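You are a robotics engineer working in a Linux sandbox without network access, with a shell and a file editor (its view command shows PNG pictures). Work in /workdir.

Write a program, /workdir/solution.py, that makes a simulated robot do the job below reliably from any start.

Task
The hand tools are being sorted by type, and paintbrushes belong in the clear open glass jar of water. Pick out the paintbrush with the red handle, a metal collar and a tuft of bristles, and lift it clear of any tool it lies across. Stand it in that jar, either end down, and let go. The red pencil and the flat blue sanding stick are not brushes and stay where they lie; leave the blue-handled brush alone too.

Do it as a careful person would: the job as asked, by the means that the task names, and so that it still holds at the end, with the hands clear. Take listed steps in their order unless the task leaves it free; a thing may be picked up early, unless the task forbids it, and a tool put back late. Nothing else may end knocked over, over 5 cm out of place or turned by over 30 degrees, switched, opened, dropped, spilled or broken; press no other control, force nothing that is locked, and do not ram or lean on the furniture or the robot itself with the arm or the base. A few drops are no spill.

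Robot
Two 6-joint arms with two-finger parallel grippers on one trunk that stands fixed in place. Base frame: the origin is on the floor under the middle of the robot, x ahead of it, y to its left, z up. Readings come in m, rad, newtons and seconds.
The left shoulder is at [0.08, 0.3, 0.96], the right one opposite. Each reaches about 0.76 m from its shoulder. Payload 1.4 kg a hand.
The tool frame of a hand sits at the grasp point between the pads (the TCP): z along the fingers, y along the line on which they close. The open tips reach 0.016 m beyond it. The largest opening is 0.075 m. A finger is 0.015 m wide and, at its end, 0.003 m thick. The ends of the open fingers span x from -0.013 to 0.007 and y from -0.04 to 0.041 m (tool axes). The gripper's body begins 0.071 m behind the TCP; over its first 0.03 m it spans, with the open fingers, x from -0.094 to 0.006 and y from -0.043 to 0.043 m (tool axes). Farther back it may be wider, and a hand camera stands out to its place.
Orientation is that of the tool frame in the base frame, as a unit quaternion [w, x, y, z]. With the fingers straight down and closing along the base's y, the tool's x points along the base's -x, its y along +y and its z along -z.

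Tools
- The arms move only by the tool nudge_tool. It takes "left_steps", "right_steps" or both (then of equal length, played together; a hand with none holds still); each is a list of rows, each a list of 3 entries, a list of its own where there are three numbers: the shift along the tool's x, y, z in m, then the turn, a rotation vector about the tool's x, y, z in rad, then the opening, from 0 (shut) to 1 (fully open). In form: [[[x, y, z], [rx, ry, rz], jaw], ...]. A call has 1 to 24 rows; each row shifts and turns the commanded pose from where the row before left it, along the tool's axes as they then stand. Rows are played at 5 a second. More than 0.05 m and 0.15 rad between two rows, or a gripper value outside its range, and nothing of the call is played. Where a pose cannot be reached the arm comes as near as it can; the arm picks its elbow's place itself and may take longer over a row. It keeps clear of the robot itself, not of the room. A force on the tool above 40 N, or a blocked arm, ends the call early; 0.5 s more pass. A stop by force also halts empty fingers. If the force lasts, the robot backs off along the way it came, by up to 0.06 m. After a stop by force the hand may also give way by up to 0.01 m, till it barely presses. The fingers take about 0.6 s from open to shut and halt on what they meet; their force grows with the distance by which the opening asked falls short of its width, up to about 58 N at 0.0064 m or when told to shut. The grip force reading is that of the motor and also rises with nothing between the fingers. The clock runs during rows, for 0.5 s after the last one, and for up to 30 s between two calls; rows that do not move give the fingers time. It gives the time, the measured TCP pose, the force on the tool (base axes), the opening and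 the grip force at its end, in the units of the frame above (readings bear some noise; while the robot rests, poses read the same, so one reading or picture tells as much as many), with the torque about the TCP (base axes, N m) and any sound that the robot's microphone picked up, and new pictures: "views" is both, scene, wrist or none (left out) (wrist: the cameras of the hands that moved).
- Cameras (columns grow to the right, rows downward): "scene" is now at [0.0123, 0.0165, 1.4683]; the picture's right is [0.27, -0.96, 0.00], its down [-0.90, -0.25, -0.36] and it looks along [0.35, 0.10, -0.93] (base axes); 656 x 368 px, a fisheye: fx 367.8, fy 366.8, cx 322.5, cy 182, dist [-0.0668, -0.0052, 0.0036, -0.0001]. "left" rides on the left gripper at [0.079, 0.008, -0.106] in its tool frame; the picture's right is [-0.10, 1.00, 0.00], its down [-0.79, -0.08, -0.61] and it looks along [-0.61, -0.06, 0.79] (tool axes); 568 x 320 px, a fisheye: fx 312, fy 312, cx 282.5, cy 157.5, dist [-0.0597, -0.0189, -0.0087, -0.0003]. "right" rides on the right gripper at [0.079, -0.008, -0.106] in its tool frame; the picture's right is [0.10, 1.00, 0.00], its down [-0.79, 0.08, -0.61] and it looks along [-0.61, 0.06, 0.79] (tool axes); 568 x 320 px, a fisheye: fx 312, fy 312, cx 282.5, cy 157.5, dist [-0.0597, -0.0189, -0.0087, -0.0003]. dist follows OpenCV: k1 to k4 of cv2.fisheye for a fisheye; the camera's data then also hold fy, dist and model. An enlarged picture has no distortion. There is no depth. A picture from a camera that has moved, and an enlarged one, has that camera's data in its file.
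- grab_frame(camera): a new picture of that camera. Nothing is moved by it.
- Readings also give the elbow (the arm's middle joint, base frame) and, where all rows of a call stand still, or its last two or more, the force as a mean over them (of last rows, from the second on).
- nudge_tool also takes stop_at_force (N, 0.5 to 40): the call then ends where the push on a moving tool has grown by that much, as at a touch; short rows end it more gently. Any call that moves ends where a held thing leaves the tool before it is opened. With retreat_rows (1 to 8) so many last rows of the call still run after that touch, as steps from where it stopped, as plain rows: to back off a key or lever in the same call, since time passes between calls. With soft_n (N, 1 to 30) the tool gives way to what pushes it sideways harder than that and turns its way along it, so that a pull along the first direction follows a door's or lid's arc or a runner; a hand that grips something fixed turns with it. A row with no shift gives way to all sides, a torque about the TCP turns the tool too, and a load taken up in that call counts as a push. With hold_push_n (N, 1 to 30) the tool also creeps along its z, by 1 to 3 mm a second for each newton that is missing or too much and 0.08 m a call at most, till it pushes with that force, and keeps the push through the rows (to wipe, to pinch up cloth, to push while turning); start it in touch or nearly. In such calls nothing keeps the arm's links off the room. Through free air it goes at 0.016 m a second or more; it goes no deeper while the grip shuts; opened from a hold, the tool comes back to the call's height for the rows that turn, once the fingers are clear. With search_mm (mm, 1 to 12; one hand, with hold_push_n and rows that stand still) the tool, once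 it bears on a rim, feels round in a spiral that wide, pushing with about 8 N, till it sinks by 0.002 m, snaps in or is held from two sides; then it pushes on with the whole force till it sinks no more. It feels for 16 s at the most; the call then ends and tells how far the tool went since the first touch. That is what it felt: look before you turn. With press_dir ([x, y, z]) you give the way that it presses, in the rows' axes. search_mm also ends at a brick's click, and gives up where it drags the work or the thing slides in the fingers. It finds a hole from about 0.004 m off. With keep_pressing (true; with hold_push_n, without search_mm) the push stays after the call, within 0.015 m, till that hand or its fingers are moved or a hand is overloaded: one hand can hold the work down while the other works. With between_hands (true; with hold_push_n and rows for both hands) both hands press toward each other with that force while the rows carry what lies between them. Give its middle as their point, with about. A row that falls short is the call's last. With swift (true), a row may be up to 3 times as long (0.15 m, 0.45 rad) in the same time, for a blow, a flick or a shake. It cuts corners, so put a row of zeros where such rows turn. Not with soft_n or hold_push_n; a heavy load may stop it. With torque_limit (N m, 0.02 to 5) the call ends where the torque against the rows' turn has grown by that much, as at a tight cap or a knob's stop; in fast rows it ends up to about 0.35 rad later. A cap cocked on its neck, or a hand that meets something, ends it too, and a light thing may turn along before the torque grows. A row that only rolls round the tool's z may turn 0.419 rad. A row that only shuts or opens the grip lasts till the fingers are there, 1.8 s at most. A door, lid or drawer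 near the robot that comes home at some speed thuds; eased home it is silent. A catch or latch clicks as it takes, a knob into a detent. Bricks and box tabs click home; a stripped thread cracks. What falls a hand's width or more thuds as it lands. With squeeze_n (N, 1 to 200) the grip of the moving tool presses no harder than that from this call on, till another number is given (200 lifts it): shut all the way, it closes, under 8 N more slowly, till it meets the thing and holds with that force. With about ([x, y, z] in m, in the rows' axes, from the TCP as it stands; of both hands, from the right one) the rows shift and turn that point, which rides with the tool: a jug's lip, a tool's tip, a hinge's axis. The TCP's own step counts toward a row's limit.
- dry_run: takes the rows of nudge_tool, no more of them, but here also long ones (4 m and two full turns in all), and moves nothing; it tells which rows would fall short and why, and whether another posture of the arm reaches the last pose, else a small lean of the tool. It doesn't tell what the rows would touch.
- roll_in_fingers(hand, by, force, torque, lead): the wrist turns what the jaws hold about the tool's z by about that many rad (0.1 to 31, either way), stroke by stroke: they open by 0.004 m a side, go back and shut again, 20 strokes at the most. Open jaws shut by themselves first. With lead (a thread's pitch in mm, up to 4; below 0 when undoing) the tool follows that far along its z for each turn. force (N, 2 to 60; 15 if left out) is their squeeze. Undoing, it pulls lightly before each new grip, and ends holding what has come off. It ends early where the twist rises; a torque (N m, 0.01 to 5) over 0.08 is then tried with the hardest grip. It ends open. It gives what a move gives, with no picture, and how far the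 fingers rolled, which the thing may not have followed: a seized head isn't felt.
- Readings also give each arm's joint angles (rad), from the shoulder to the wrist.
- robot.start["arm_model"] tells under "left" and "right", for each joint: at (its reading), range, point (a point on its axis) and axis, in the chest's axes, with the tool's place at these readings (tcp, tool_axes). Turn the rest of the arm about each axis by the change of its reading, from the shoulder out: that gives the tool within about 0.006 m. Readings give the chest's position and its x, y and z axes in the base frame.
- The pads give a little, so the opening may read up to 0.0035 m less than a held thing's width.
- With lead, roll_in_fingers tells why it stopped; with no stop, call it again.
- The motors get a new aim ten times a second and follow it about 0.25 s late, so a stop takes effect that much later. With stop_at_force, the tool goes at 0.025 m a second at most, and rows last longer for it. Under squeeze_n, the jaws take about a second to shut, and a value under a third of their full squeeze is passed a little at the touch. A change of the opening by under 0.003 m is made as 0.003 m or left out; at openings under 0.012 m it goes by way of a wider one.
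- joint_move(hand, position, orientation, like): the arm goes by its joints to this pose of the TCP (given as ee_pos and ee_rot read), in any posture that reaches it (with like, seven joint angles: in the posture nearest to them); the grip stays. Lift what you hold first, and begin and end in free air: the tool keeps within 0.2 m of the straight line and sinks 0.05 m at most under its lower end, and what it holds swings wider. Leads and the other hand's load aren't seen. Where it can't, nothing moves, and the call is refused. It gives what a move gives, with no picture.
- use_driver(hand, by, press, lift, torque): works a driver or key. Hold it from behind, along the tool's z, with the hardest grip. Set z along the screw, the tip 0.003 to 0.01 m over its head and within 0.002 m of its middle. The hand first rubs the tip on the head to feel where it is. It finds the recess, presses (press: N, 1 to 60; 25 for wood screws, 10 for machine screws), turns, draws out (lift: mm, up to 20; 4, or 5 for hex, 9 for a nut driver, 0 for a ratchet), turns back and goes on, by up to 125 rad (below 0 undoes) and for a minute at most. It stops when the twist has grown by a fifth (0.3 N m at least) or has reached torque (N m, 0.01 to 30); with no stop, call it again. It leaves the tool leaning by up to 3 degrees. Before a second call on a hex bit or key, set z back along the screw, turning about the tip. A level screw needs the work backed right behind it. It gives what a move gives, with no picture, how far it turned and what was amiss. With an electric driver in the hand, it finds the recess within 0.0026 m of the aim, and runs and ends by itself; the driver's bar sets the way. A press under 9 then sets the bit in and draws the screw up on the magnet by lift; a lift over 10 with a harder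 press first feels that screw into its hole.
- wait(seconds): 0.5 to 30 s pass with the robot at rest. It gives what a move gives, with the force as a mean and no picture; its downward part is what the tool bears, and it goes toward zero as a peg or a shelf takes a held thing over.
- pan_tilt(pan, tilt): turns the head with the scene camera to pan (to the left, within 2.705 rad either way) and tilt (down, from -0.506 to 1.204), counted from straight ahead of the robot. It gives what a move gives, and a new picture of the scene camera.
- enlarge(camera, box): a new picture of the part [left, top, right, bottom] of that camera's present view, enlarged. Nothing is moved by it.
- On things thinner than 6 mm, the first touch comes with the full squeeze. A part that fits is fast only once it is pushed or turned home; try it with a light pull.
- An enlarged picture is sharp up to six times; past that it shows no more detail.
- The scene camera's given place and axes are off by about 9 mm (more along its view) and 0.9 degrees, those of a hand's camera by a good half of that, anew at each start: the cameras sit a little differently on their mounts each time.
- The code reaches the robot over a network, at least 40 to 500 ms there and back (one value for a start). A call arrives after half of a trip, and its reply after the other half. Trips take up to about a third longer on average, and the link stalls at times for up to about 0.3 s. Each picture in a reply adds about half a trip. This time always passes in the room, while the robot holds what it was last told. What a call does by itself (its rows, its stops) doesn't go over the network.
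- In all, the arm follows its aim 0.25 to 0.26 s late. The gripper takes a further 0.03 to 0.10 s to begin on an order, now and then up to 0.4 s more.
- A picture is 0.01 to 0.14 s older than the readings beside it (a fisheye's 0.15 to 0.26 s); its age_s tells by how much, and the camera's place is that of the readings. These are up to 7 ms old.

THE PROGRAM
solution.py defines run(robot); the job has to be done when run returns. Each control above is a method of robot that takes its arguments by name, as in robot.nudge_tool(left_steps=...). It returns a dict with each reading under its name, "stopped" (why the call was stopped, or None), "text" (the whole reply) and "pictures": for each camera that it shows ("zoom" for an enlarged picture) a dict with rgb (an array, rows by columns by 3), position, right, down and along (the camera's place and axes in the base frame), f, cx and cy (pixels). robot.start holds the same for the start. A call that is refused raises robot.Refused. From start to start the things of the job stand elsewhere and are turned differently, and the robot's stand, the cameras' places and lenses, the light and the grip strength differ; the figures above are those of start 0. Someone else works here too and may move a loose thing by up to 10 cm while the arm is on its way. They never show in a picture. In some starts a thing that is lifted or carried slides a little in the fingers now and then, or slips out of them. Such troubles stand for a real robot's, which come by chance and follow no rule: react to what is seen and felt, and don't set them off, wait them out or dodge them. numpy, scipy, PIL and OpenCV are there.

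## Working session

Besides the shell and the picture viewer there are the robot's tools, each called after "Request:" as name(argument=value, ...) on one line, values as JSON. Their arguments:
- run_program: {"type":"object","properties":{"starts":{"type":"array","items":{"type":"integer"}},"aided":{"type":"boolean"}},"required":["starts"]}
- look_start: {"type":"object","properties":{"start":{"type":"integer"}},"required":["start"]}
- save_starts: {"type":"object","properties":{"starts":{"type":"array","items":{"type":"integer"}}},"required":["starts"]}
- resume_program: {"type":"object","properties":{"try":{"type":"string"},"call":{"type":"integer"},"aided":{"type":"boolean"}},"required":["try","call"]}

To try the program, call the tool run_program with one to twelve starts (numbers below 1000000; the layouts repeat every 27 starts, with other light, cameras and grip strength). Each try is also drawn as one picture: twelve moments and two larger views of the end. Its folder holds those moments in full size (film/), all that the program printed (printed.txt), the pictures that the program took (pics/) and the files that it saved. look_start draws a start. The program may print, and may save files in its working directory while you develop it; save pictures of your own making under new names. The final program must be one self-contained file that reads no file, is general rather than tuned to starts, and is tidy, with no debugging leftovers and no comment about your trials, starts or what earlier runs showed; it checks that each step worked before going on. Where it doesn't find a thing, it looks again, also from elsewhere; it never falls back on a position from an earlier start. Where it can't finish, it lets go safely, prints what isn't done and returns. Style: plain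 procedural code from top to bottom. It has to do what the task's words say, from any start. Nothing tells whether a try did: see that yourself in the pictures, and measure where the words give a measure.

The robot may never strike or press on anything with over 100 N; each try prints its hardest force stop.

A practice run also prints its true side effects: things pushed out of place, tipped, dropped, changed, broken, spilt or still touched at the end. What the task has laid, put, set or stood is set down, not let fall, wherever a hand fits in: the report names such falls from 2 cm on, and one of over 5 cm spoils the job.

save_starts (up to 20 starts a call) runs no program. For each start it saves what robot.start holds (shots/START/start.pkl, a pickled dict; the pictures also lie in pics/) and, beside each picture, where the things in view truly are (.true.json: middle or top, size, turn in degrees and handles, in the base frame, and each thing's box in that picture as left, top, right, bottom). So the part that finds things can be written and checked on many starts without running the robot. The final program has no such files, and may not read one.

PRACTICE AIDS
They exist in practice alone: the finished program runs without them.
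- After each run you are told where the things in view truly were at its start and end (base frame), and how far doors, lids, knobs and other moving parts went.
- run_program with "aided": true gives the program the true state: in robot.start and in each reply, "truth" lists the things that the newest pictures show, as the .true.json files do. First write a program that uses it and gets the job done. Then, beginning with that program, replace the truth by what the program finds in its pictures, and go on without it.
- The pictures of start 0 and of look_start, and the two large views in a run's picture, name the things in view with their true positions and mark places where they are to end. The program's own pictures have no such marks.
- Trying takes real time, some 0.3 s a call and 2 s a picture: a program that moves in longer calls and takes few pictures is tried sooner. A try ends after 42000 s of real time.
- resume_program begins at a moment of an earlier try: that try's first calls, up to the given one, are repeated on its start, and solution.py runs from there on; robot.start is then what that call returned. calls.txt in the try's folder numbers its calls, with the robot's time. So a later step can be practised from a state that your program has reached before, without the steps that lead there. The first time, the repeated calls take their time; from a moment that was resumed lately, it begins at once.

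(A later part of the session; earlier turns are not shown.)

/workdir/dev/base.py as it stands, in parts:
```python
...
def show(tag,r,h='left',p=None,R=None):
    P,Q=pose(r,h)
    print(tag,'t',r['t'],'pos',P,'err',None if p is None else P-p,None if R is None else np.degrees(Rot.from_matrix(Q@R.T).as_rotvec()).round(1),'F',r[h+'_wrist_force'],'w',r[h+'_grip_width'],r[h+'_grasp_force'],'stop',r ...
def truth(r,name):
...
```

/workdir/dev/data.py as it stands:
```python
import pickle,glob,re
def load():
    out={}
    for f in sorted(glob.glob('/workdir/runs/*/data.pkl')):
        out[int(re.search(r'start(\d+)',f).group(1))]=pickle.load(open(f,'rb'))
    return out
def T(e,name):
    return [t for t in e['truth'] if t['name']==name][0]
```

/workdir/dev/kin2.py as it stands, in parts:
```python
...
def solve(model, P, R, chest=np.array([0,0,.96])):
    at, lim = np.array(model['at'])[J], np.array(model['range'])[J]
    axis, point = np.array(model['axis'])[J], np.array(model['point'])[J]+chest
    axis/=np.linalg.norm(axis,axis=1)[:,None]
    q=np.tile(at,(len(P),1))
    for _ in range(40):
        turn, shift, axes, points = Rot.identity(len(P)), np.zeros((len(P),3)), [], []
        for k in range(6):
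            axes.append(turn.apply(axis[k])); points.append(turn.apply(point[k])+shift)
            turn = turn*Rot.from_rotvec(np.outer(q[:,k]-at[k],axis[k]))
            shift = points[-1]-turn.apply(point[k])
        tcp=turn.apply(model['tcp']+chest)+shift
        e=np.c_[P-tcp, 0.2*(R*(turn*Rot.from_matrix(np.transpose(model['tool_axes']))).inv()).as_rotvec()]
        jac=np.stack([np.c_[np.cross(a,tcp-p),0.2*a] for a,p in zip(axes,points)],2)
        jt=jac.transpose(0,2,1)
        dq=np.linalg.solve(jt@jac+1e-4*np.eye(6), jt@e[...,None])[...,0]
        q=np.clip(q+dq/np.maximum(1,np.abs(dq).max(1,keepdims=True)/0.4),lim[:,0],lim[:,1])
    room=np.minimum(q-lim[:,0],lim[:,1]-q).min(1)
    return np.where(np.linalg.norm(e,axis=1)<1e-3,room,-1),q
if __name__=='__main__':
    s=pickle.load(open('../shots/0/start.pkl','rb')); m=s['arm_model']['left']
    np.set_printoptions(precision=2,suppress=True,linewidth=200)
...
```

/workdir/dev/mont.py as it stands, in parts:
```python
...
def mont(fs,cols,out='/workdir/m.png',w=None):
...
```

View /workdir/m.png

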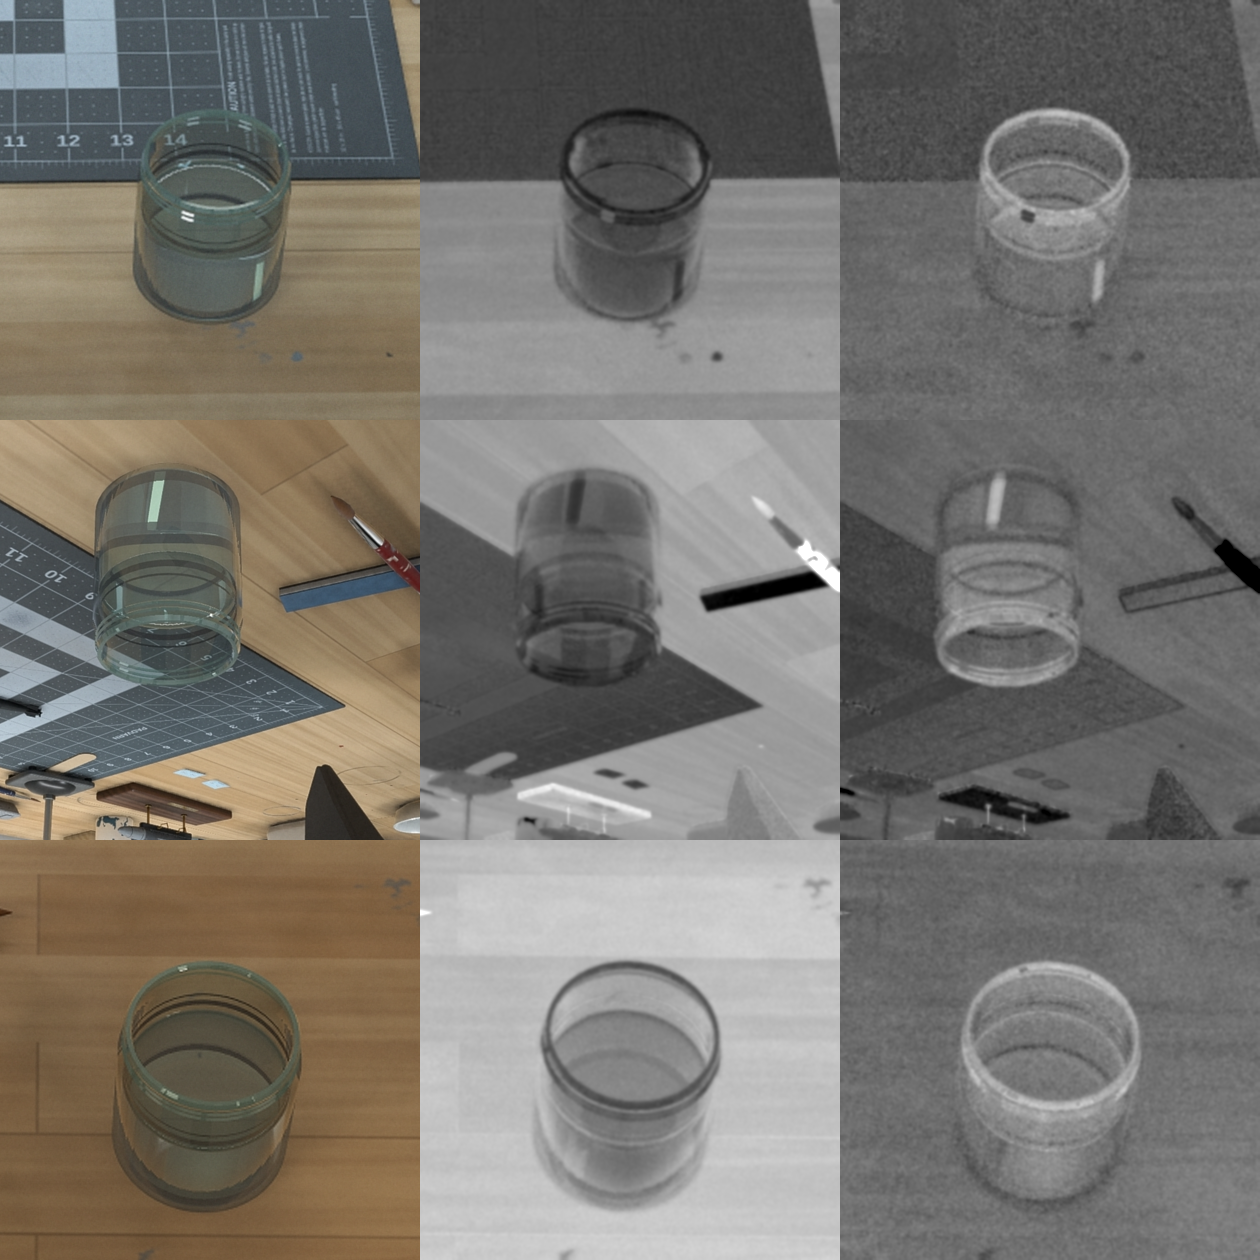

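```bash
cd /workdir/dev; cat > vis.py <<'EOF'
import cv2
import numpy as np
from scipy.optimize import minimize
from scipy.spatial.transform import Rotation

X, Y, UP = np.eye(3)
BENCH = 0.80
JAR_HEIGHT, JAR_RADIUS, RIM_RADIUS = 0.072, 0.033, 0.0295
HANDLE, HEAD = 0.130, 0.044

def unit(v):
    return v / np.linalg.norm(v, axis=-1, keepdims=True)

def camera_axes(picture):
    return np.c_[picture["right"], picture["down"], picture["along"]]

def project(picture, points):
    local = (points - picture["position"]) @ camera_axes(picture)
    side = np.linalg.norm(local[..., :2], axis=-1, keepdims=True) + 1e-9
    angle = np.minimum(np.arctan2(side, local[..., 2:]), 1.3)
    if "dist" in picture:
        radius = angle * np.polyval([*picture["dist"][::-1], 1], angle ** 2)
    else:
        radius = np.tan(angle)
    focal = [picture["f"], picture.get("fy", picture["f"])]
    return local[..., :2] / side * radius * focal + [picture["cx"], picture["cy"]]

def sample(image, pixels):
    return cv2.remap(image, pixels.astype(np.float32), None, cv2.INTER_LINEAR, borderMode=cv2.BORDER_REPLICATE)

def plane_grid(middle, first, second, half, step):
    ticks = np.arange(-half, half + step / 2, step)
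    return middle + ticks[None, :, None] * first + ticks[:, None, None] * second

def in_view(picture, pixels):
    return ((pixels > 1) & (pixels < np.array(picture["rgb"].shape[1::-1]) - 2)).all(-1)

def log_colour(picture):
    return np.log(cv2.GaussianBlur(picture["rgb"].astype(np.float32), (0, 0), 0.7) + 10)

def redness(picture):
    red = log_colour(picture) @ np.float32([1, -2, 1])
    return red - np.median(red)

def rim_ridges(picture, rim):
    px = picture["f"] * 0.001 / np.linalg.norm(rim - picture["position"])
    green = np.clip(-redness(picture), -0.05, 0.25)
    return np.clip(cv2.GaussianBlur(green, (0, 0), 1.0 * px) - cv2.GaussianBlur(green, (0, 0), 3.5 * px), -0.04, 0.04)

RING = RIM_RADIUS * np.array([[np.cos(a), np.sin(a), 0] for a in np.linspace(0, 2 * np.pi, 60, endpoint=False)])

def find_jar(picture, around, half):
    level = np.r_[around[:2], BENCH + JAR_HEIGHT]
    grid = plane_grid(level, X, Y, half + 0.04, 0.001)
    pixels = project(picture, grid)
    ridges = sample(rim_ridges(picture, level), pixels) * in_view(picture, pixels)
    ring = np.zeros((71, 71), np.float32)
    np.add.at(ring, tuple(np.rint(RING[:, :2].T * 1000).astype(int) + 35), 1 / len(RING))
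    score = cv2.filter2D(ridges, -1, ring)[40:-40, 40:-40]
    best = np.unravel_index(score.argmax(), score.shape)
    return grid[40:-40, 40:-40][best], score[best], score

def align_on_jar(picture, rim):
    ridges = rim_ridges(picture, rim)
    eye = picture["position"]
    sight = unit(rim - eye)
    side = unit(np.cross(sight, UP))
    above = np.cross(side, sight)
    def seen_as(fit):
        return rim + 0.01 * (fit[0] * side + fit[1] * above + fit[2] * sight), Rotation.from_rotvec(0.05 * (fit[3] * side + fit[4] * np.cross(UP, side)))
    def cost(fit):
        middle, tilt = seen_as(fit)
        return 0.0003 * np.sum(np.square(fit[2:])) - sample(ridges, project(picture, middle + tilt.apply(RING))[None]).mean()
    grid = plane_grid(rim, side, above, 0.06, 0.001)
    fits = []
    for pitch in (-2, -1, 0, 1, 2):
        ring = seen_as([0, 0, 0, pitch, 0])[1].apply(RING)
        score = sum(sample(ridges, project(picture, grid + point)) for point in ring[::2])
        shift = grid[np.unravel_index(score.argmax(), score.shape)] - rim
        guess = np.array([100 * shift @ side, 100 * shift @ above, 0, pitch, 0])
        fits.append(minimize(cost, guess, method="Nelder-Mead", options={"initial_simplex": guess + np.r_[[np.zeros(5)], np.diag([0.1, 0.1, 0.7, 0.5, 0.5])], "xatol": 0.02}))
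    best = min(fits, key=lambda fit: fit.fun)
    middle, tilt = seen_as(best.x)
    undo = tilt.inv()
    return dict(picture, position=rim + undo.apply(eye - middle), **{k: undo.apply(picture[k]) for k in ("right", "down", "along")}), best
EOF
cat > t1.py <<'EOF'
from vis import *; from data import *; from mont import mont
import time
np.set_printoptions(precision=4,suppress=True,linewidth=200)
D=load(); ims=[]
for k,d in D.items():
    jar=np.array(T(d['scene'],'rinse jar')['centre']); rim=np.r_[jar[:2],0.872]
    t=time.time()
    p,s,S=find_jar(d['survey']['pic'],np.array([0.58,0,0]),0.33)
    m=np.ones_like(S,np.uint8); cv2.circle(m,np.unravel_index(S.argmax(),S.shape)[::-1],45,0,-1)
    p2,s2,_=find_jar(d['jar']['pic'],p,0.03)
    t1=time.time()
    pic,b=align_on_jar(d['watchz']['pic'],p2)
    print(k,(p-rim)[:2],'%.4f second %.4f'%(s,(S*m).max()),(p2-p)[:2],'%.4f'%s2,'| %.4f'%-b.fun,b.x.round(2),'t %.1f %.1f'%(t1-t,time.time()-t1))
    for P in (d['jar']['pic'],pic):
        im=P['rgb'][...,::-1].copy()
        for q in project(P,p2+RING[::2]): cv2.circle(im,tuple(np.rint(q).astype(int)),1,(0,0,255),-1)
        for q in project(P,p2+RING[::2]/0.0295*0.033-UP*0.072): cv2.circle(im,tuple(np.rint(q).astype(int)),1,(0,255,255),-1)
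        u,v=np.clip(project(P,p2-UP*0.03).astype(int),150,506); ims.append(im[v-150:v+150,u-150:u+150])
mont(ims,6,w=250)
EOF
python3 t1.py
```

```text
28 [-0.013 -0.001] 0.0233 second 0.0094 [0. 0.] 0.0329 | 0.0292 [ 0.16 -0.23  1.16 -0.68  0.42] t 0.2 0.2
29 [ 0.009 -0.004] 0.0262 second 0.0086 [0. 0.] 0.0350 | 0.0327 [-1.27 -1.   -0.66 -0.43  1.09] t 0.1 0.2
30 [0.025 0.003] 0.0190 second 0.0092 [0. 0.] 0.0328 | 0.0208 [-3.32  0.16 -1.43  0.1   1.26] t 0.1 0.2
31 [-0.008  0.   ] 0.0217 second 0.0079 [0. 0.] 0.0329 | 0.0209 [ 0.42  1.35  0.67  0.87 -1.26] t 0.1 0.2
32 [ 0.007 -0.005] 0.0187 second 0.0083 [0. 0.] 0.0303 | 0.0245 [-1.32 -0.89  0.51 -0.22 -1.35] t 0.1 0.2
33 [-0.017  0.01 ] 0.0237 second 0.0092 [ 0.    -0.001] 0.0357 | 0.0221 [ 0.74  0.96 -0.24  1.17  1.69] t 0.1 0.2
34 [ 0.01  -0.005] 0.0187 second 0.0087 [0. 0.] 0.0271 | 0.0257 [-1.13 -0.29 -0.02 -0.47 -0.07] t 0.1 0.2
35 [-0.031 -0.011] 0.0207 second 0.0078 [ 0.001 -0.001] 0.0348 | 0.0223 [ 2.84 -0.18  1.12  0.08  1.88] t 0.1 0.3
36 [0.004 0.004] 0.0199 second 0.0093 [ 0.    -0.001] 0.0353 | 0.0267 [-0.63 -0.35 -0.35  0.29  1.41] t 0.1 0.2
38 [ 0.018 -0.023] 0.0162 second 0.0076 [ 0.001 -0.002] 0.0251 | 0.0248 [-2.87  0.78  1.32  0.01 -1.32] t 0.1 0.2
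39 [-0.024  0.006] 0.0205 second 0.0093 [ 0.    -0.001] 0.0361 | 0.0240 [ 1.71 -0.43  0.18 -0.14  1.52] t 0.1 0.2
40 [0.007 0.024] 0.0287 second 0.0093 [0. 0.] 0.0378 | 0.0337 [ 0.67 -1.62 -1.32 -0.41 -0.03] t 0.1 0.2
```

View /workdir/m.png

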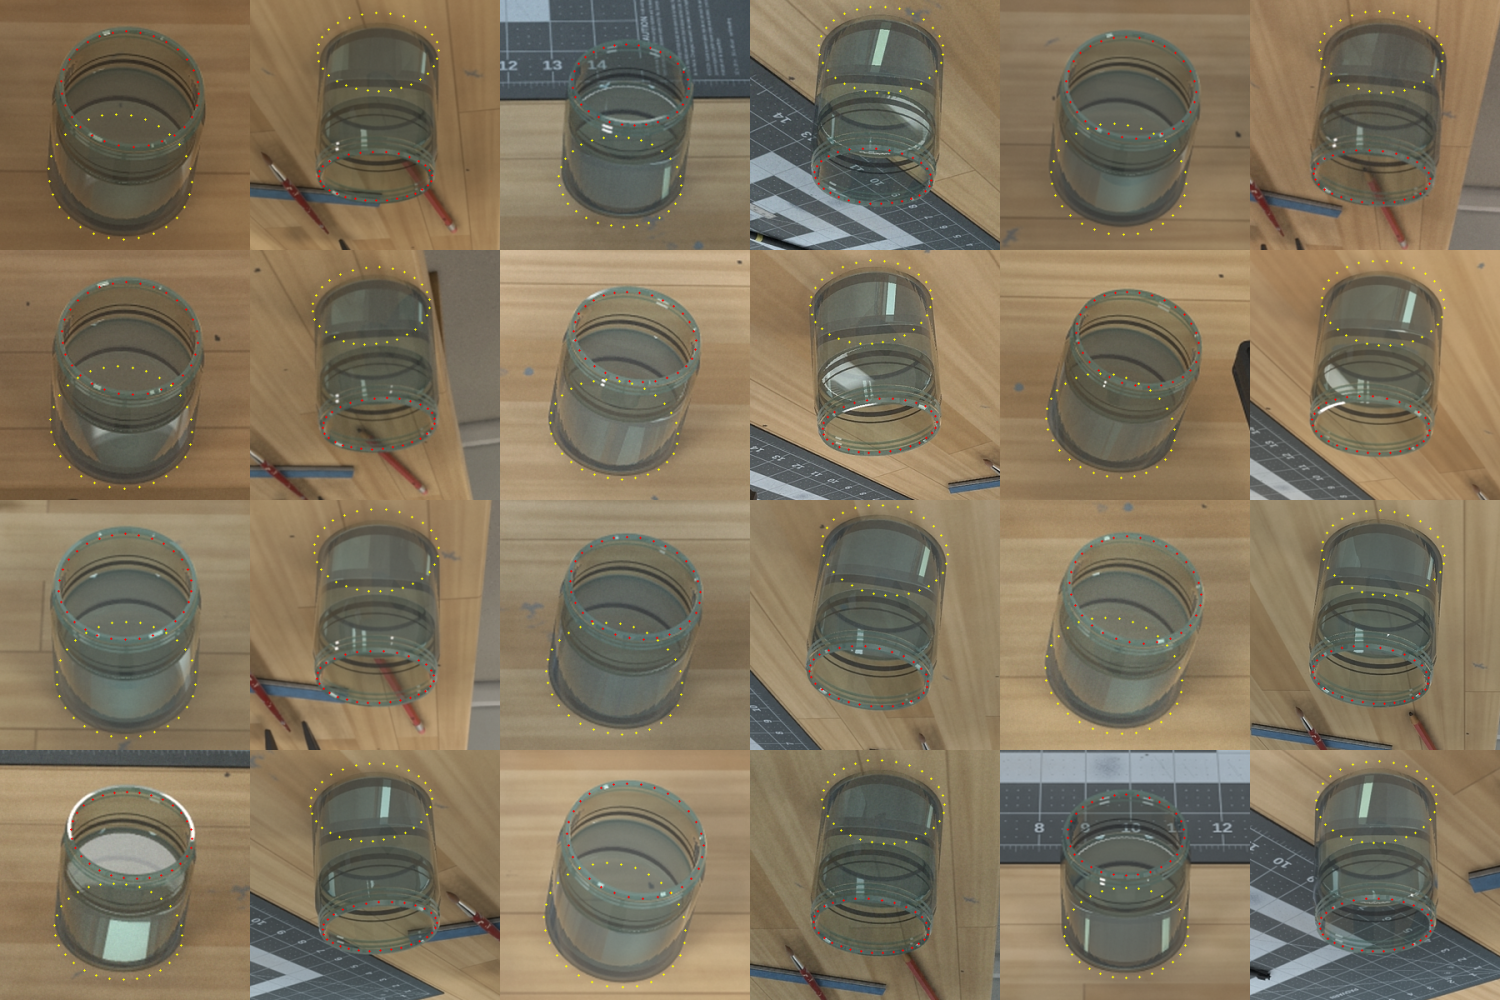

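```bash
cd /workdir/dev; cat >> vis.py <<'EOF'

def find_red_bars(picture, middle, first, second, half):
    step = 0.0007
    grid = plane_grid(middle, first, second, half, step)
    pixels = project(picture, grid)
    red = (sample(redness(picture), pixels) > 0.35) & in_view(picture, pixels)
    spots = np.argwhere(red)[:, ::-1] * step - half
    free = np.ones(len(spots), bool)
    angles = np.radians(np.arange(0, 180, 1.5))
    normals = np.c_[np.cos(angles), np.sin(angles)]
    bars = []
    for _ in range(8):
        if free.sum() < 120:
            break
        votes = [np.convolve(np.bincount(((spots[free] @ n + 2 * half) / 0.002).astype(int), minlength=3), [1, 1, 1], "same") for n in normals]
        best = np.argmax([v.max() for v in votes])
        across = normals[best]
        centre = across * ((votes[best].argmax() + 0.5) * 0.002 - 2 * half)
        along = np.array([-across[1], across[0]])
        for _ in range(3):
            band = np.flatnonzero(np.abs((spots - centre) @ across) < 0.0055)
            band = band[np.argsort(spots[band] @ along)]
            runs = np.split(band, np.flatnonzero(np.diff(spots[band] @ along) > 0.01) + 1)
            run = max(runs, key=lambda r: free[r].sum())
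            centre = spots[run].mean(0)
            along, across = np.linalg.svd(spots[run] - centre, full_matrices=False)[2]
        fresh = free[run].mean()
        free[run] = False
        reach = (spots[run] - centre) @ along
        if np.ptp(reach) > 0.025 and fresh > 0.6:
            ends = centre + np.outer([reach.min(), reach.max()], along)
            bars.append(middle + ends @ [first, second])
    return bars

def strip(picture, start, end):
    """Colours across and along a bar, on a 0.5 mm grid from 5 cm before to 5 cm after it."""
    along = unit(end - start)
    across = unit(np.cross(along, start - picture["position"]))
    s = np.arange(-0.05, np.linalg.norm(end - start) + 0.05, 0.0005)
    grid = start + s[None, :, None] * along + np.arange(-0.012, 0.0121, 0.0005)[:, None, None] * across
    return s, project(picture, grid)
EOF
cat > t2.py <<'EOF'
from vis import *; from data import *; from mont import mont
import time
np.set_printoptions(precision=4,suppress=True,linewidth=200)
D=load(); ims=[]
for k,d in D.items():
    c=np.array(T(d['scene'],'red paintbrush')['centre'])
    for tag,half in (('survey',0.26),('brush',0.2),('pre',0.15)):
        t=time.time(); P=d[tag]['pic']
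        bars=find_red_bars(P,np.r_[0.58,0.05,0.807] if tag=='survey' else np.r_[c[0]-0.05,c[1],0.807],X,Y,half)
        print(k,tag,'%.1f'%(time.time()-t),[((b.mean(0)-c)[:2].round(3).tolist(),round(np.linalg.norm(b[1]-b[0]),3).item()) for b in bars])
        if tag!='survey' and k in (28,30,32,34,36,38,39,40):
          for b in sorted(bars[:2],key=lambda b:b[0,0]):
            b=b[np.argsort(-b[:,1])]
            s,px=strip(P,*b); im=sample(P['rgb'],px)[...,::-1]
            im=np.pad(im,((0,0),(0,max(0,490-im.shape[1])),(0,0)))[:,:490]
            im[:,100]=255; 
            ims.append(im)
mont(ims,2,w=735)
EOF
python3 t2.py
```

```text
28 survey 0.1 [([-0.122, 0.019], 0.137), ([-0.009, 0.02], 0.124)]
28 brush 0.1 [([-0.123, 0.019], 0.138), ([-0.009, 0.023], 0.133)]
28 pre 0.0 [([-0.119, 0.038], 0.085), ([-0.005, 0.037], 0.086)]
29 survey 0.1 [([-0.103, 0.01], 0.134), ([0.009, 0.002], 0.098)]
29 brush 0.1 [([-0.104, 0.01], 0.135), ([0.009, 0.016], 0.129)]
29 pre 0.0 [([-0.116, 0.042], 0.087), ([-0.005, 0.04], 0.088)]
30 survey 0.1 [([-0.08, 0.023], 0.136), ([0.037, 0.014], 0.101)]
30 brush 0.1 [([-0.081, 0.023], 0.137), ([0.036, 0.028], 0.132)]
30 pre 0.0 [([-0.103, 0.038], 0.079), ([0.009, 0.037], 0.089)]
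31 survey 0.1 [([-0.12, 0.019], 0.136), ([-0.006, 0.019], 0.119)]
31 brush 0.1 [([-0.12, 0.018], 0.137), ([-0.007, 0.024], 0.131)]
31 pre 0.0 [([-0.103, 0.037], 0.075), ([0.016, 0.038], 0.095)]
32 survey 0.1 [([-0.101, 0.021], 0.138), ([0.015, 0.021], 0.125)]
32 brush 0.1 [([-0.101, 0.021], 0.139), ([0.015, 0.025], 0.134)]
32 pre 0.0 [([-0.116, 0.04], 0.081), ([-0.002, 0.039], 0.087)]
33 survey 0.1 [([-0.12, 0.027], 0.135), ([-0.008, 0.027], 0.122)]
33 brush 0.1 [([-0.12, 0.027], 0.136), ([-0.008, 0.03], 0.13)]
33 pre 0.0 [([-0.117, 0.043], 0.093), ([-0.007, 0.038], 0.087)]
34 survey 0.1 [([-0.099, 0.016], 0.139), ([0.018, 0.007], 0.103)]
34 brush 0.1 [([-0.099, 0.016], 0.14), ([0.017, 0.021], 0.134)]
34 pre 0.0 [([-0.101, 0.039], 0.079), ([0.017, 0.04], 0.097)]
35 survey 0.1 [([-0.138, 0.003], 0.134), ([-0.028, 0.001], 0.113)]
35 brush 0.1 [([-0.139, 0.003], 0.135), ([-0.029, 0.007], 0.128)]
35 pre 0.0 [([-0.106, 0.042], 0.084), ([-0.0, 0.037], 0.083)]
36 survey 0.1 [([-0.107, 0.02], 0.135), ([0.006, 0.012], 0.099)]
36 brush 0.1 [([-0.108, 0.02], 0.136), ([0.005, 0.025], 0.13)]
36 pre 0.0 [([-0.107, 0.043], 0.088), ([0.008, 0.04], 0.095)]
38 survey 0.1 [([-0.087, -0.004], 0.135), ([0.027, -0.015], 0.1)]
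38 brush 0.1 [([-0.088, -0.004], 0.136), ([0.027, -0.002], 0.13)]
38 pre 0.0 [([-0.103, 0.04], 0.081), ([0.001, 0.037], 0.086)]
39 survey 0.1 [([-0.135, 0.021], 0.134), ([-0.025, 0.011], 0.098)]
39 brush 0.1 [([-0.135, 0.02], 0.135), ([-0.025, 0.025], 0.13)]
39 pre 0.0 [([-0.109, 0.036], 0.079), ([0.0, 0.032], 0.079)]
40 survey 0.1 [([-0.108, 0.041], 0.137), ([0.008, 0.041], 0.115)]
40 brush 0.1 [([-0.108, 0.041], 0.138), ([0.007, 0.048], 0.132)]
40 pre 0.0 [([-0.117, 0.036], 0.08), ([0.0, 0.034], 0.086)]
```

View /workdir/m.png

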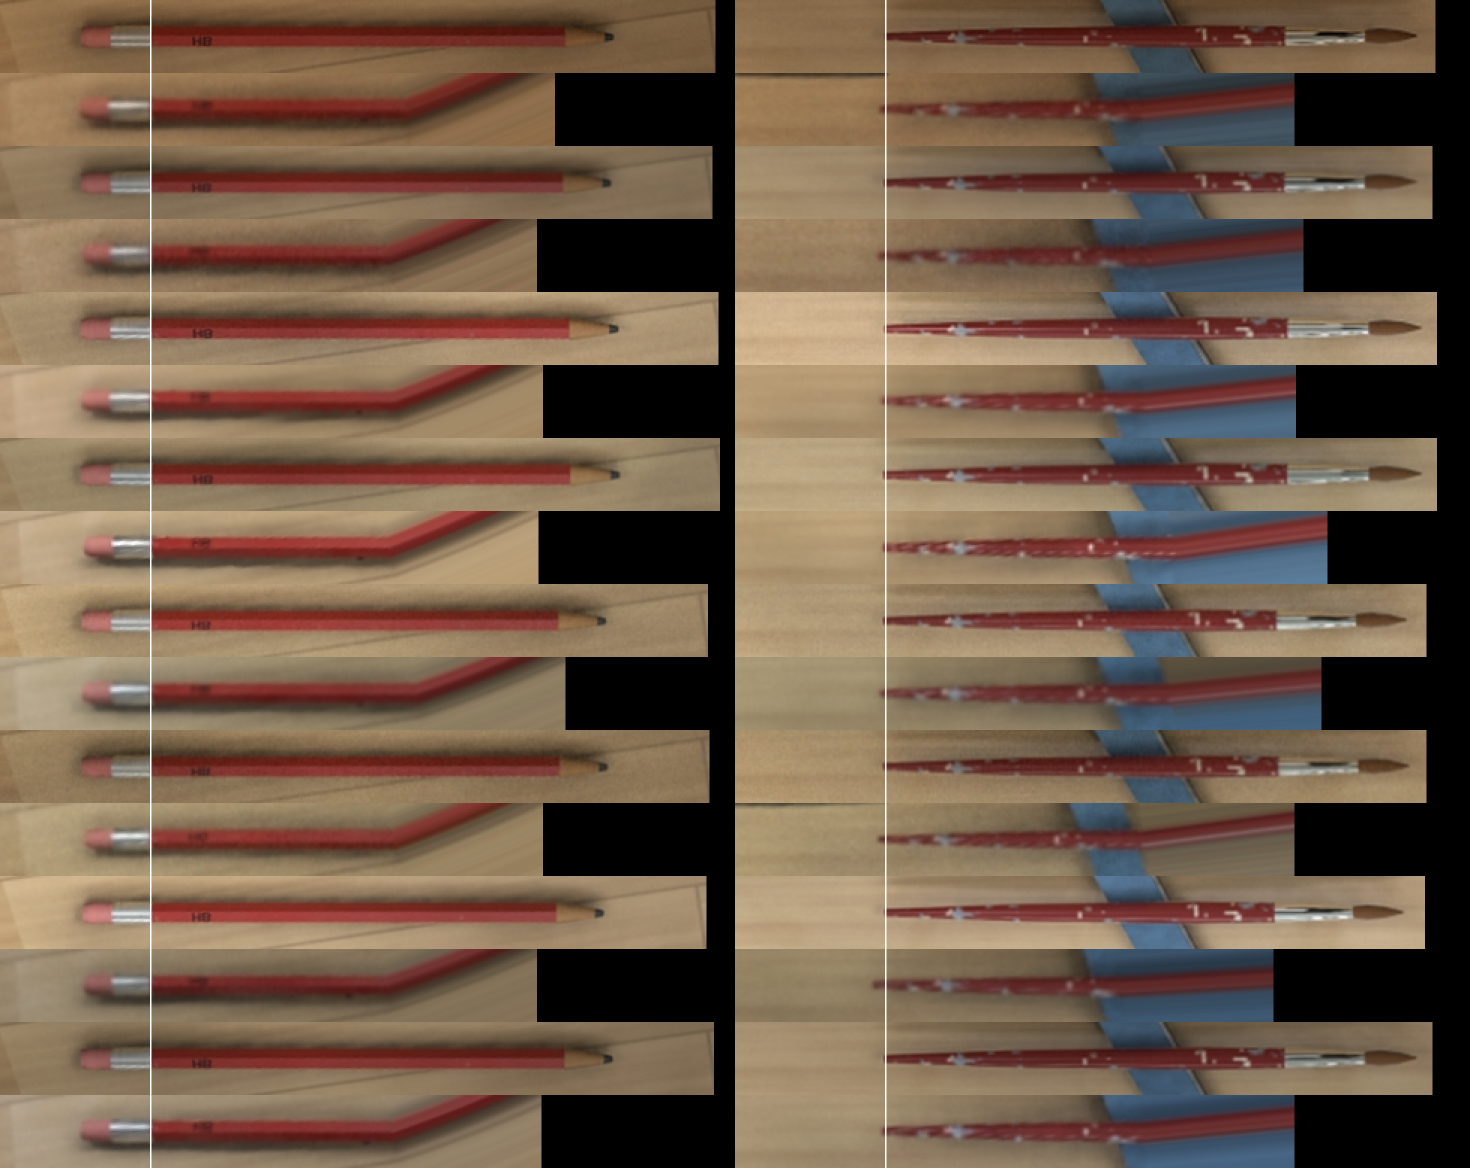

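```bash
cd /workdir; cat > solution.py <<'EOF'
"""Pick up the red paintbrush and stand it in the glass jar of water.

The head camera finds brush and jar, and the camera of the picking hand guides
the grip. Over the jar, the head camera and the other hand's camera together
measure where the brush hangs, so that it is lowered to the jar's bottom before
the fingers open. Lengths are in metres, places in the base frame.
"""
from itertools import product
from types import SimpleNamespace

import cv2
import numpy as np
from scipy.optimize import minimize
from scipy.spatial.transform import Rotation

X, Y, UP = np.eye(3)
OTHER = {"left": "right", "right": "left"}
SIDE = {"left": 1, "right": -1}

BENCH = 0.80                    # height of the bench top
LYING = BENCH + 0.007           # height of the axis of a brush that lies there
RIM = BENCH + 0.070             # height of the jar's rim
RIM_RADIUS, JAR_RADIUS = 0.0295, 0.033
HANDLE, HEAD = 0.131, 0.043     # lengths of the red handle, and of collar plus tuft

LEAN = np.radians(27)           # the brush is set down leaning, close to how it will rest
FOOT_HEIGHT, FOOT_OFFSET = BENCH + 0.006, 0.017
HOVER = 0.04                    # height of the brush's low end over the rim while aiming
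FINGERTIP = 0.016               # how far the fingers reach beyond the TCP
OPEN, STRADDLE, NARROW, SHUT = 1.0, 0.4, 0.17, 0.0

JOINTS = [0, 1, 3, 4, 5, 6]
RING = RIM_RADIUS * np.array([[np.cos(a), np.sin(a), 0] for a in np.radians(range(0, 360, 6))])
# Spheres that enclose a hand (x, y, z, radius in its tool frame), the fingertips first.
HAND = np.array([
    [0, 0, 0.002, 0.014], [-0.022, 0, -0.035, 0.03], [-0.044, 0, -0.09, 0.04],
    [-0.08, 0.03, -0.085, 0.024], [-0.08, -0.03, -0.085, 0.024],
    [-0.008, 0.03, -0.085, 0.024], [-0.008, -0.03, -0.085, 0.024],
    [0.085, 0, -0.114, 0.018], [0.055, 0, -0.12, 0.01], [0.025, 0, -0.126, 0.01],
    [-0.044, 0, -0.166, 0.055]])


# ---------------------------------------------------------------- pictures

def unit(vector):
    return vector / np.linalg.norm(vector, axis=-1, keepdims=True)


def project(picture, points):
    """Pixels at which a picture shows these points."""
    local = (points - picture["position"]) @ np.c_[picture["right"], picture["down"], picture["along"]]
    side = np.linalg.norm(local[..., :2], axis=-1, keepdims=True) + 1e-9
    angle = np.minimum(np.arctan2(side, local[..., 2:]), 1.3)
    if "dist" in picture:
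        radius = angle * np.polyval([*picture["dist"][::-1], 1], angle ** 2)
    else:
        radius = np.tan(angle)
    focal = [picture["f"], picture.get("fy", picture["f"])]
    return local[..., :2] / side * radius * focal + [picture["cx"], picture["cy"]]


def sample(image, picture, points):
    """Values of an image at a grid of points; zero outside of it."""
    return cv2.remap(image, project(picture, points).astype(np.float32), None, cv2.INTER_LINEAR)


def moved_camera(picture, old, new, turn):
    """The picture's camera, carried along as the point old goes to new and turns."""
    axes = {name: turn.apply(picture[name]) for name in ("right", "down", "along")}
    return dict(picture, position=new + turn.apply(picture["position"] - old), **axes)


def plane_grid(middle, first, second, half, step):
    ticks = np.arange(-half, half + step / 2, step)
    return middle + ticks[None, :, None] * first + ticks[:, None, None] * second


def colour_mix(picture, weights):
    """A mix of the logarithms of red, green and blue, with the colour cast taken out."""
    mix = np.log(cv2.GaussianBlur(picture["rgb"].astype(np.float32), (0, 0), 0.7) + 10) @ np.float32(weights)
    return mix - np.median(mix)


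def redness(picture):
    return colour_mix(picture, [1, -2, 1])


def green_lines(picture, place):
    """How much each pixel looks like the green edge of glass at that place."""
    millimetre = picture["f"] * 0.001 / np.linalg.norm(place - picture["position"])
    green = np.clip(-redness(picture), -0.05, 0.25)
    lines = cv2.GaussianBlur(green, (0, 0), millimetre) - cv2.GaussianBlur(green, (0, 0), 3.5 * millimetre)
    return np.clip(lines / 0.04, -1, 1)


def find_rim(picture, around, half):
    """The likeliest middle of the jar's rim near a place, and how clear the ring is (0 to 1)."""
    grid = plane_grid(np.r_[around[:2], RIM], X, Y, half + 0.035, 0.001)
    ring = np.zeros((71, 71), np.float32)
    np.add.at(ring, tuple(np.rint(RING[:, :2].T * 1000).astype(int) + 35), 1 / len(RING))
    score = cv2.filter2D(sample(green_lines(picture, around), picture, grid), -1, ring)[35:-35, 35:-35]
    best = np.unravel_index(score.argmax(), score.shape)
    return grid[35:-35, 35:-35][best], score[best]


def align_on_rim(picture, rim):
    """A hand's picture with its camera corrected to show the rim where it is, or None."""
    lines = green_lines(picture, rim)
    sight = unit(rim - picture["position"])
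    side = unit(np.cross(sight, UP))
    axes = np.array([side, np.cross(side, sight), sight])

    def seen_as(fit):
        return rim + 0.01 * fit[:3] @ axes, Rotation.from_rotvec(0.05 * fit[3:] @ [side, np.cross(UP, side)])

    def cost(fit):
        middle, tilt = seen_as(fit)
        return 0.008 * fit[2:] @ fit[2:] - sample(lines, picture, middle + tilt.apply(RING)[None]).mean()

    grid = plane_grid(rim, axes[0], axes[1], 0.07, 0.001)
    simplex = np.r_[[np.zeros(5)], np.diag([0.1, 0.1, 0.7, 0.5, 0.5])]
    fits = []
    for pitch in range(-2, 3):
        ring = seen_as(np.array([0, 0, 0, pitch, 0]))[1].apply(RING[::2])
        score = sum(sample(lines, picture, grid + point) for point in ring)
        guess = np.r_[axes @ (grid[np.unravel_index(score.argmax(), score.shape)] - rim) * 100, pitch, 0]
        fits.append(minimize(cost, guess, method="Nelder-Mead", options={"initial_simplex": guess + simplex, "xatol": 0.02}))
    best = min(fits, key=lambda fit: fit.fun)
    middle, tilt = seen_as(best.x)
    print("  align", np.round(-best.fun, 2), best.x.round(2))  # DEBUG
    return moved_camera(picture, middle, rim, tilt.inv()) if best.fun < -0.33 else None


def find_red_bars(picture, middle, first, second, half):
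    """Straight red things, taken to lie in the given plane: each as its two ends, both ways round."""
    step = 0.0007
    red = sample(redness(picture), picture, plane_grid(middle, first, second, half, step)) > 0.33
    spots = np.argwhere(red)[:, ::-1] * step - half
    free = np.ones(len(spots), bool)
    normals = [np.array([np.cos(a), np.sin(a)]) for a in np.radians(np.arange(0, 180, 1.5))]
    bars = []
    for _ in range(10):
        if free.sum() < 120:
            break
        votes = [np.convolve(np.bincount(((spots[free] @ normal + 2 * half) / 0.002).astype(int), minlength=3),
                             np.ones(3), "same") for normal in normals]
        best = np.argmax([vote.max() for vote in votes])
        across = normals[best]
        along = np.array([-across[1], across[0]])
        centre = across * ((votes[best].argmax() + 0.5) * 0.002 - 2 * half)
        for _ in range(3):
            band = np.flatnonzero(np.abs((spots - centre) @ across) < 0.0055)
            band = band[np.argsort(spots[band] @ along)]
            runs = np.split(band, np.flatnonzero(np.diff(spots[band] @ along) > 0.01) + 1)
            run = max(runs, key=lambda indices: free[indices].sum())
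            centre = spots[run].mean(0)
            along, across = np.linalg.eigh((spots[run] - centre).T @ (spots[run] - centre))[1].T[::-1]
        reach = (spots[run] - centre) @ along
        if np.ptp(reach) > 0.02 and free[run].mean() > 0.6:
            ends = middle + (centre + np.outer([reach.min(), reach.max()], along)) @ [first, second]
            bars += [ends, ends[::-1]]
        free[run] = False
    return bars


def brush_marks(picture, bar):
    """Whether a red bar tapers to its first end, and whether a tuft lies beyond its second."""
    axis = unit(bar[1] - bar[0])
    across = np.arange(-0.009, 0.0091, 0.0005)[:, None, None] * unit(np.cross(axis, bar[0] - picture["position"]))

    def strip(image, end, start, stop):
        return sample(image, picture, end + np.arange(start, stop, 0.0005)[:, None] * axis + across)

    red = redness(picture)
    thin, thick = (np.percentile((strip(red, bar[0], start, start + 0.016) > 0.33).sum(0), 75)
                   for start in (0.002, 0.045))
    brown = strip(colour_mix(picture, [1, 0, -1]), bar[1], 0.029, 0.037).mean(1)
    tuft = brown[15:22].mean() - max(brown[:7].mean(), brown[-7:].mean())
    if __debug__: brush_marks.last = (thin, thick, round(float(tuft), 2))  # DEBUG
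    return bool(0 < thin < 0.75 * thick), bool(tuft > 0.15)


def clutter(picture, point, axis):
    """How much of the ground where the fingers would land is taken by other red or blue tools."""
    across = np.r_[-0.018:-0.0055:0.001, 0.006:0.0185:0.001][:, None, None] * np.cross(UP, axis)
    ground = point + np.arange(-0.012, 0.0121, 0.001)[:, None] * axis + across
    blue = sample(colour_mix(picture, [-1, 0, 1]), picture, ground) > 0.6
    return np.mean(blue | (sample(redness(picture), picture, ground) > 0.33))


def fingertip_error(picture, position, rotation, opening):
    """How far a hand's camera shows its fingertips off their true place (tool axes), or None."""
    half, step = 0.035, 0.0005
    tool_x, tool_y, tool_z = rotation.as_matrix().T
    grid = plane_grid(position + FINGERTIP * tool_z, tool_y, -tool_x, half, step)
    light = sample(cv2.GaussianBlur(picture["rgb"].max(2), (0, 0), 1), picture, grid)
    dark = (light < 1.5 * np.percentile(light[-10:], 15)).astype(np.uint8)
    count, labels, stats, _ = cv2.connectedComponentsWithStats(cv2.morphologyEx(dark, cv2.MORPH_OPEN, np.ones((3, 3))))
    fingers = [label for label in range(1, count) if label in labels[-1] and stats[label, 4] > 300]
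    if len(fingers) != 2:
        return None
    tips = np.array([np.argwhere(labels[:stats[label, 1] + 4] == label).mean(0) for label in fingers]) * step - half
    print("  tips", tips.round(4).tolist(), opening)  # DEBUG
    if np.ptp(tips[:, 0]) > 0.003 or abs(np.ptp(tips[:, 1]) - opening - 0.002) > 0.006:
        return None
    return np.array([-tips[:, 0].mean() - 0.004, tips[:, 1].mean(), 0])


# ---------------------------------------------------------------- arm geometry

def forward(bot, hand, angles):
    """For rows of joint angles: the tool's places and rotations, the joints' axes and places."""
    model, chest = bot.robot.start["arm_model"][hand], np.array(bot.robot.start["chest position"])
    turn, shift, axes, points = Rotation.identity(len(angles)), np.zeros(3), [], []
    for angle, joint in zip(angles.T, JOINTS):
        axis, point = unit(np.array(model["axis"][joint])), model["point"][joint] + chest
        axes.append(turn.apply(axis))
        points.append(turn.apply(point) + shift)
        turn = turn * Rotation.from_rotvec(np.outer(angle - model["at"][joint], axis))
        shift = points[-1] - turn.apply(point)
    tool = Rotation.from_matrix(np.transpose(model["tool_axes"]))
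    return turn.apply(model["tcp"] + chest) + shift, turn * tool, axes, points


def inverse(bot, hand, positions, rotations):
    """Joint angles for tool poses, and the room left to the joints' limits (-1 if out of reach)."""
    model = bot.robot.start["arm_model"][hand]
    low, high = np.array(model["range"])[JOINTS].T
    angles = np.tile(np.array(model["at"])[JOINTS], (len(positions), 1))
    for _ in range(30):
        tcp, tool, axes, points = forward(bot, hand, angles)
        error = np.c_[positions - tcp, 0.2 * (rotations * tool.inv()).as_rotvec()]
        rates = np.stack([np.c_[np.cross(axis, tcp - point), 0.2 * axis] for axis, point in zip(axes, points)], 1)
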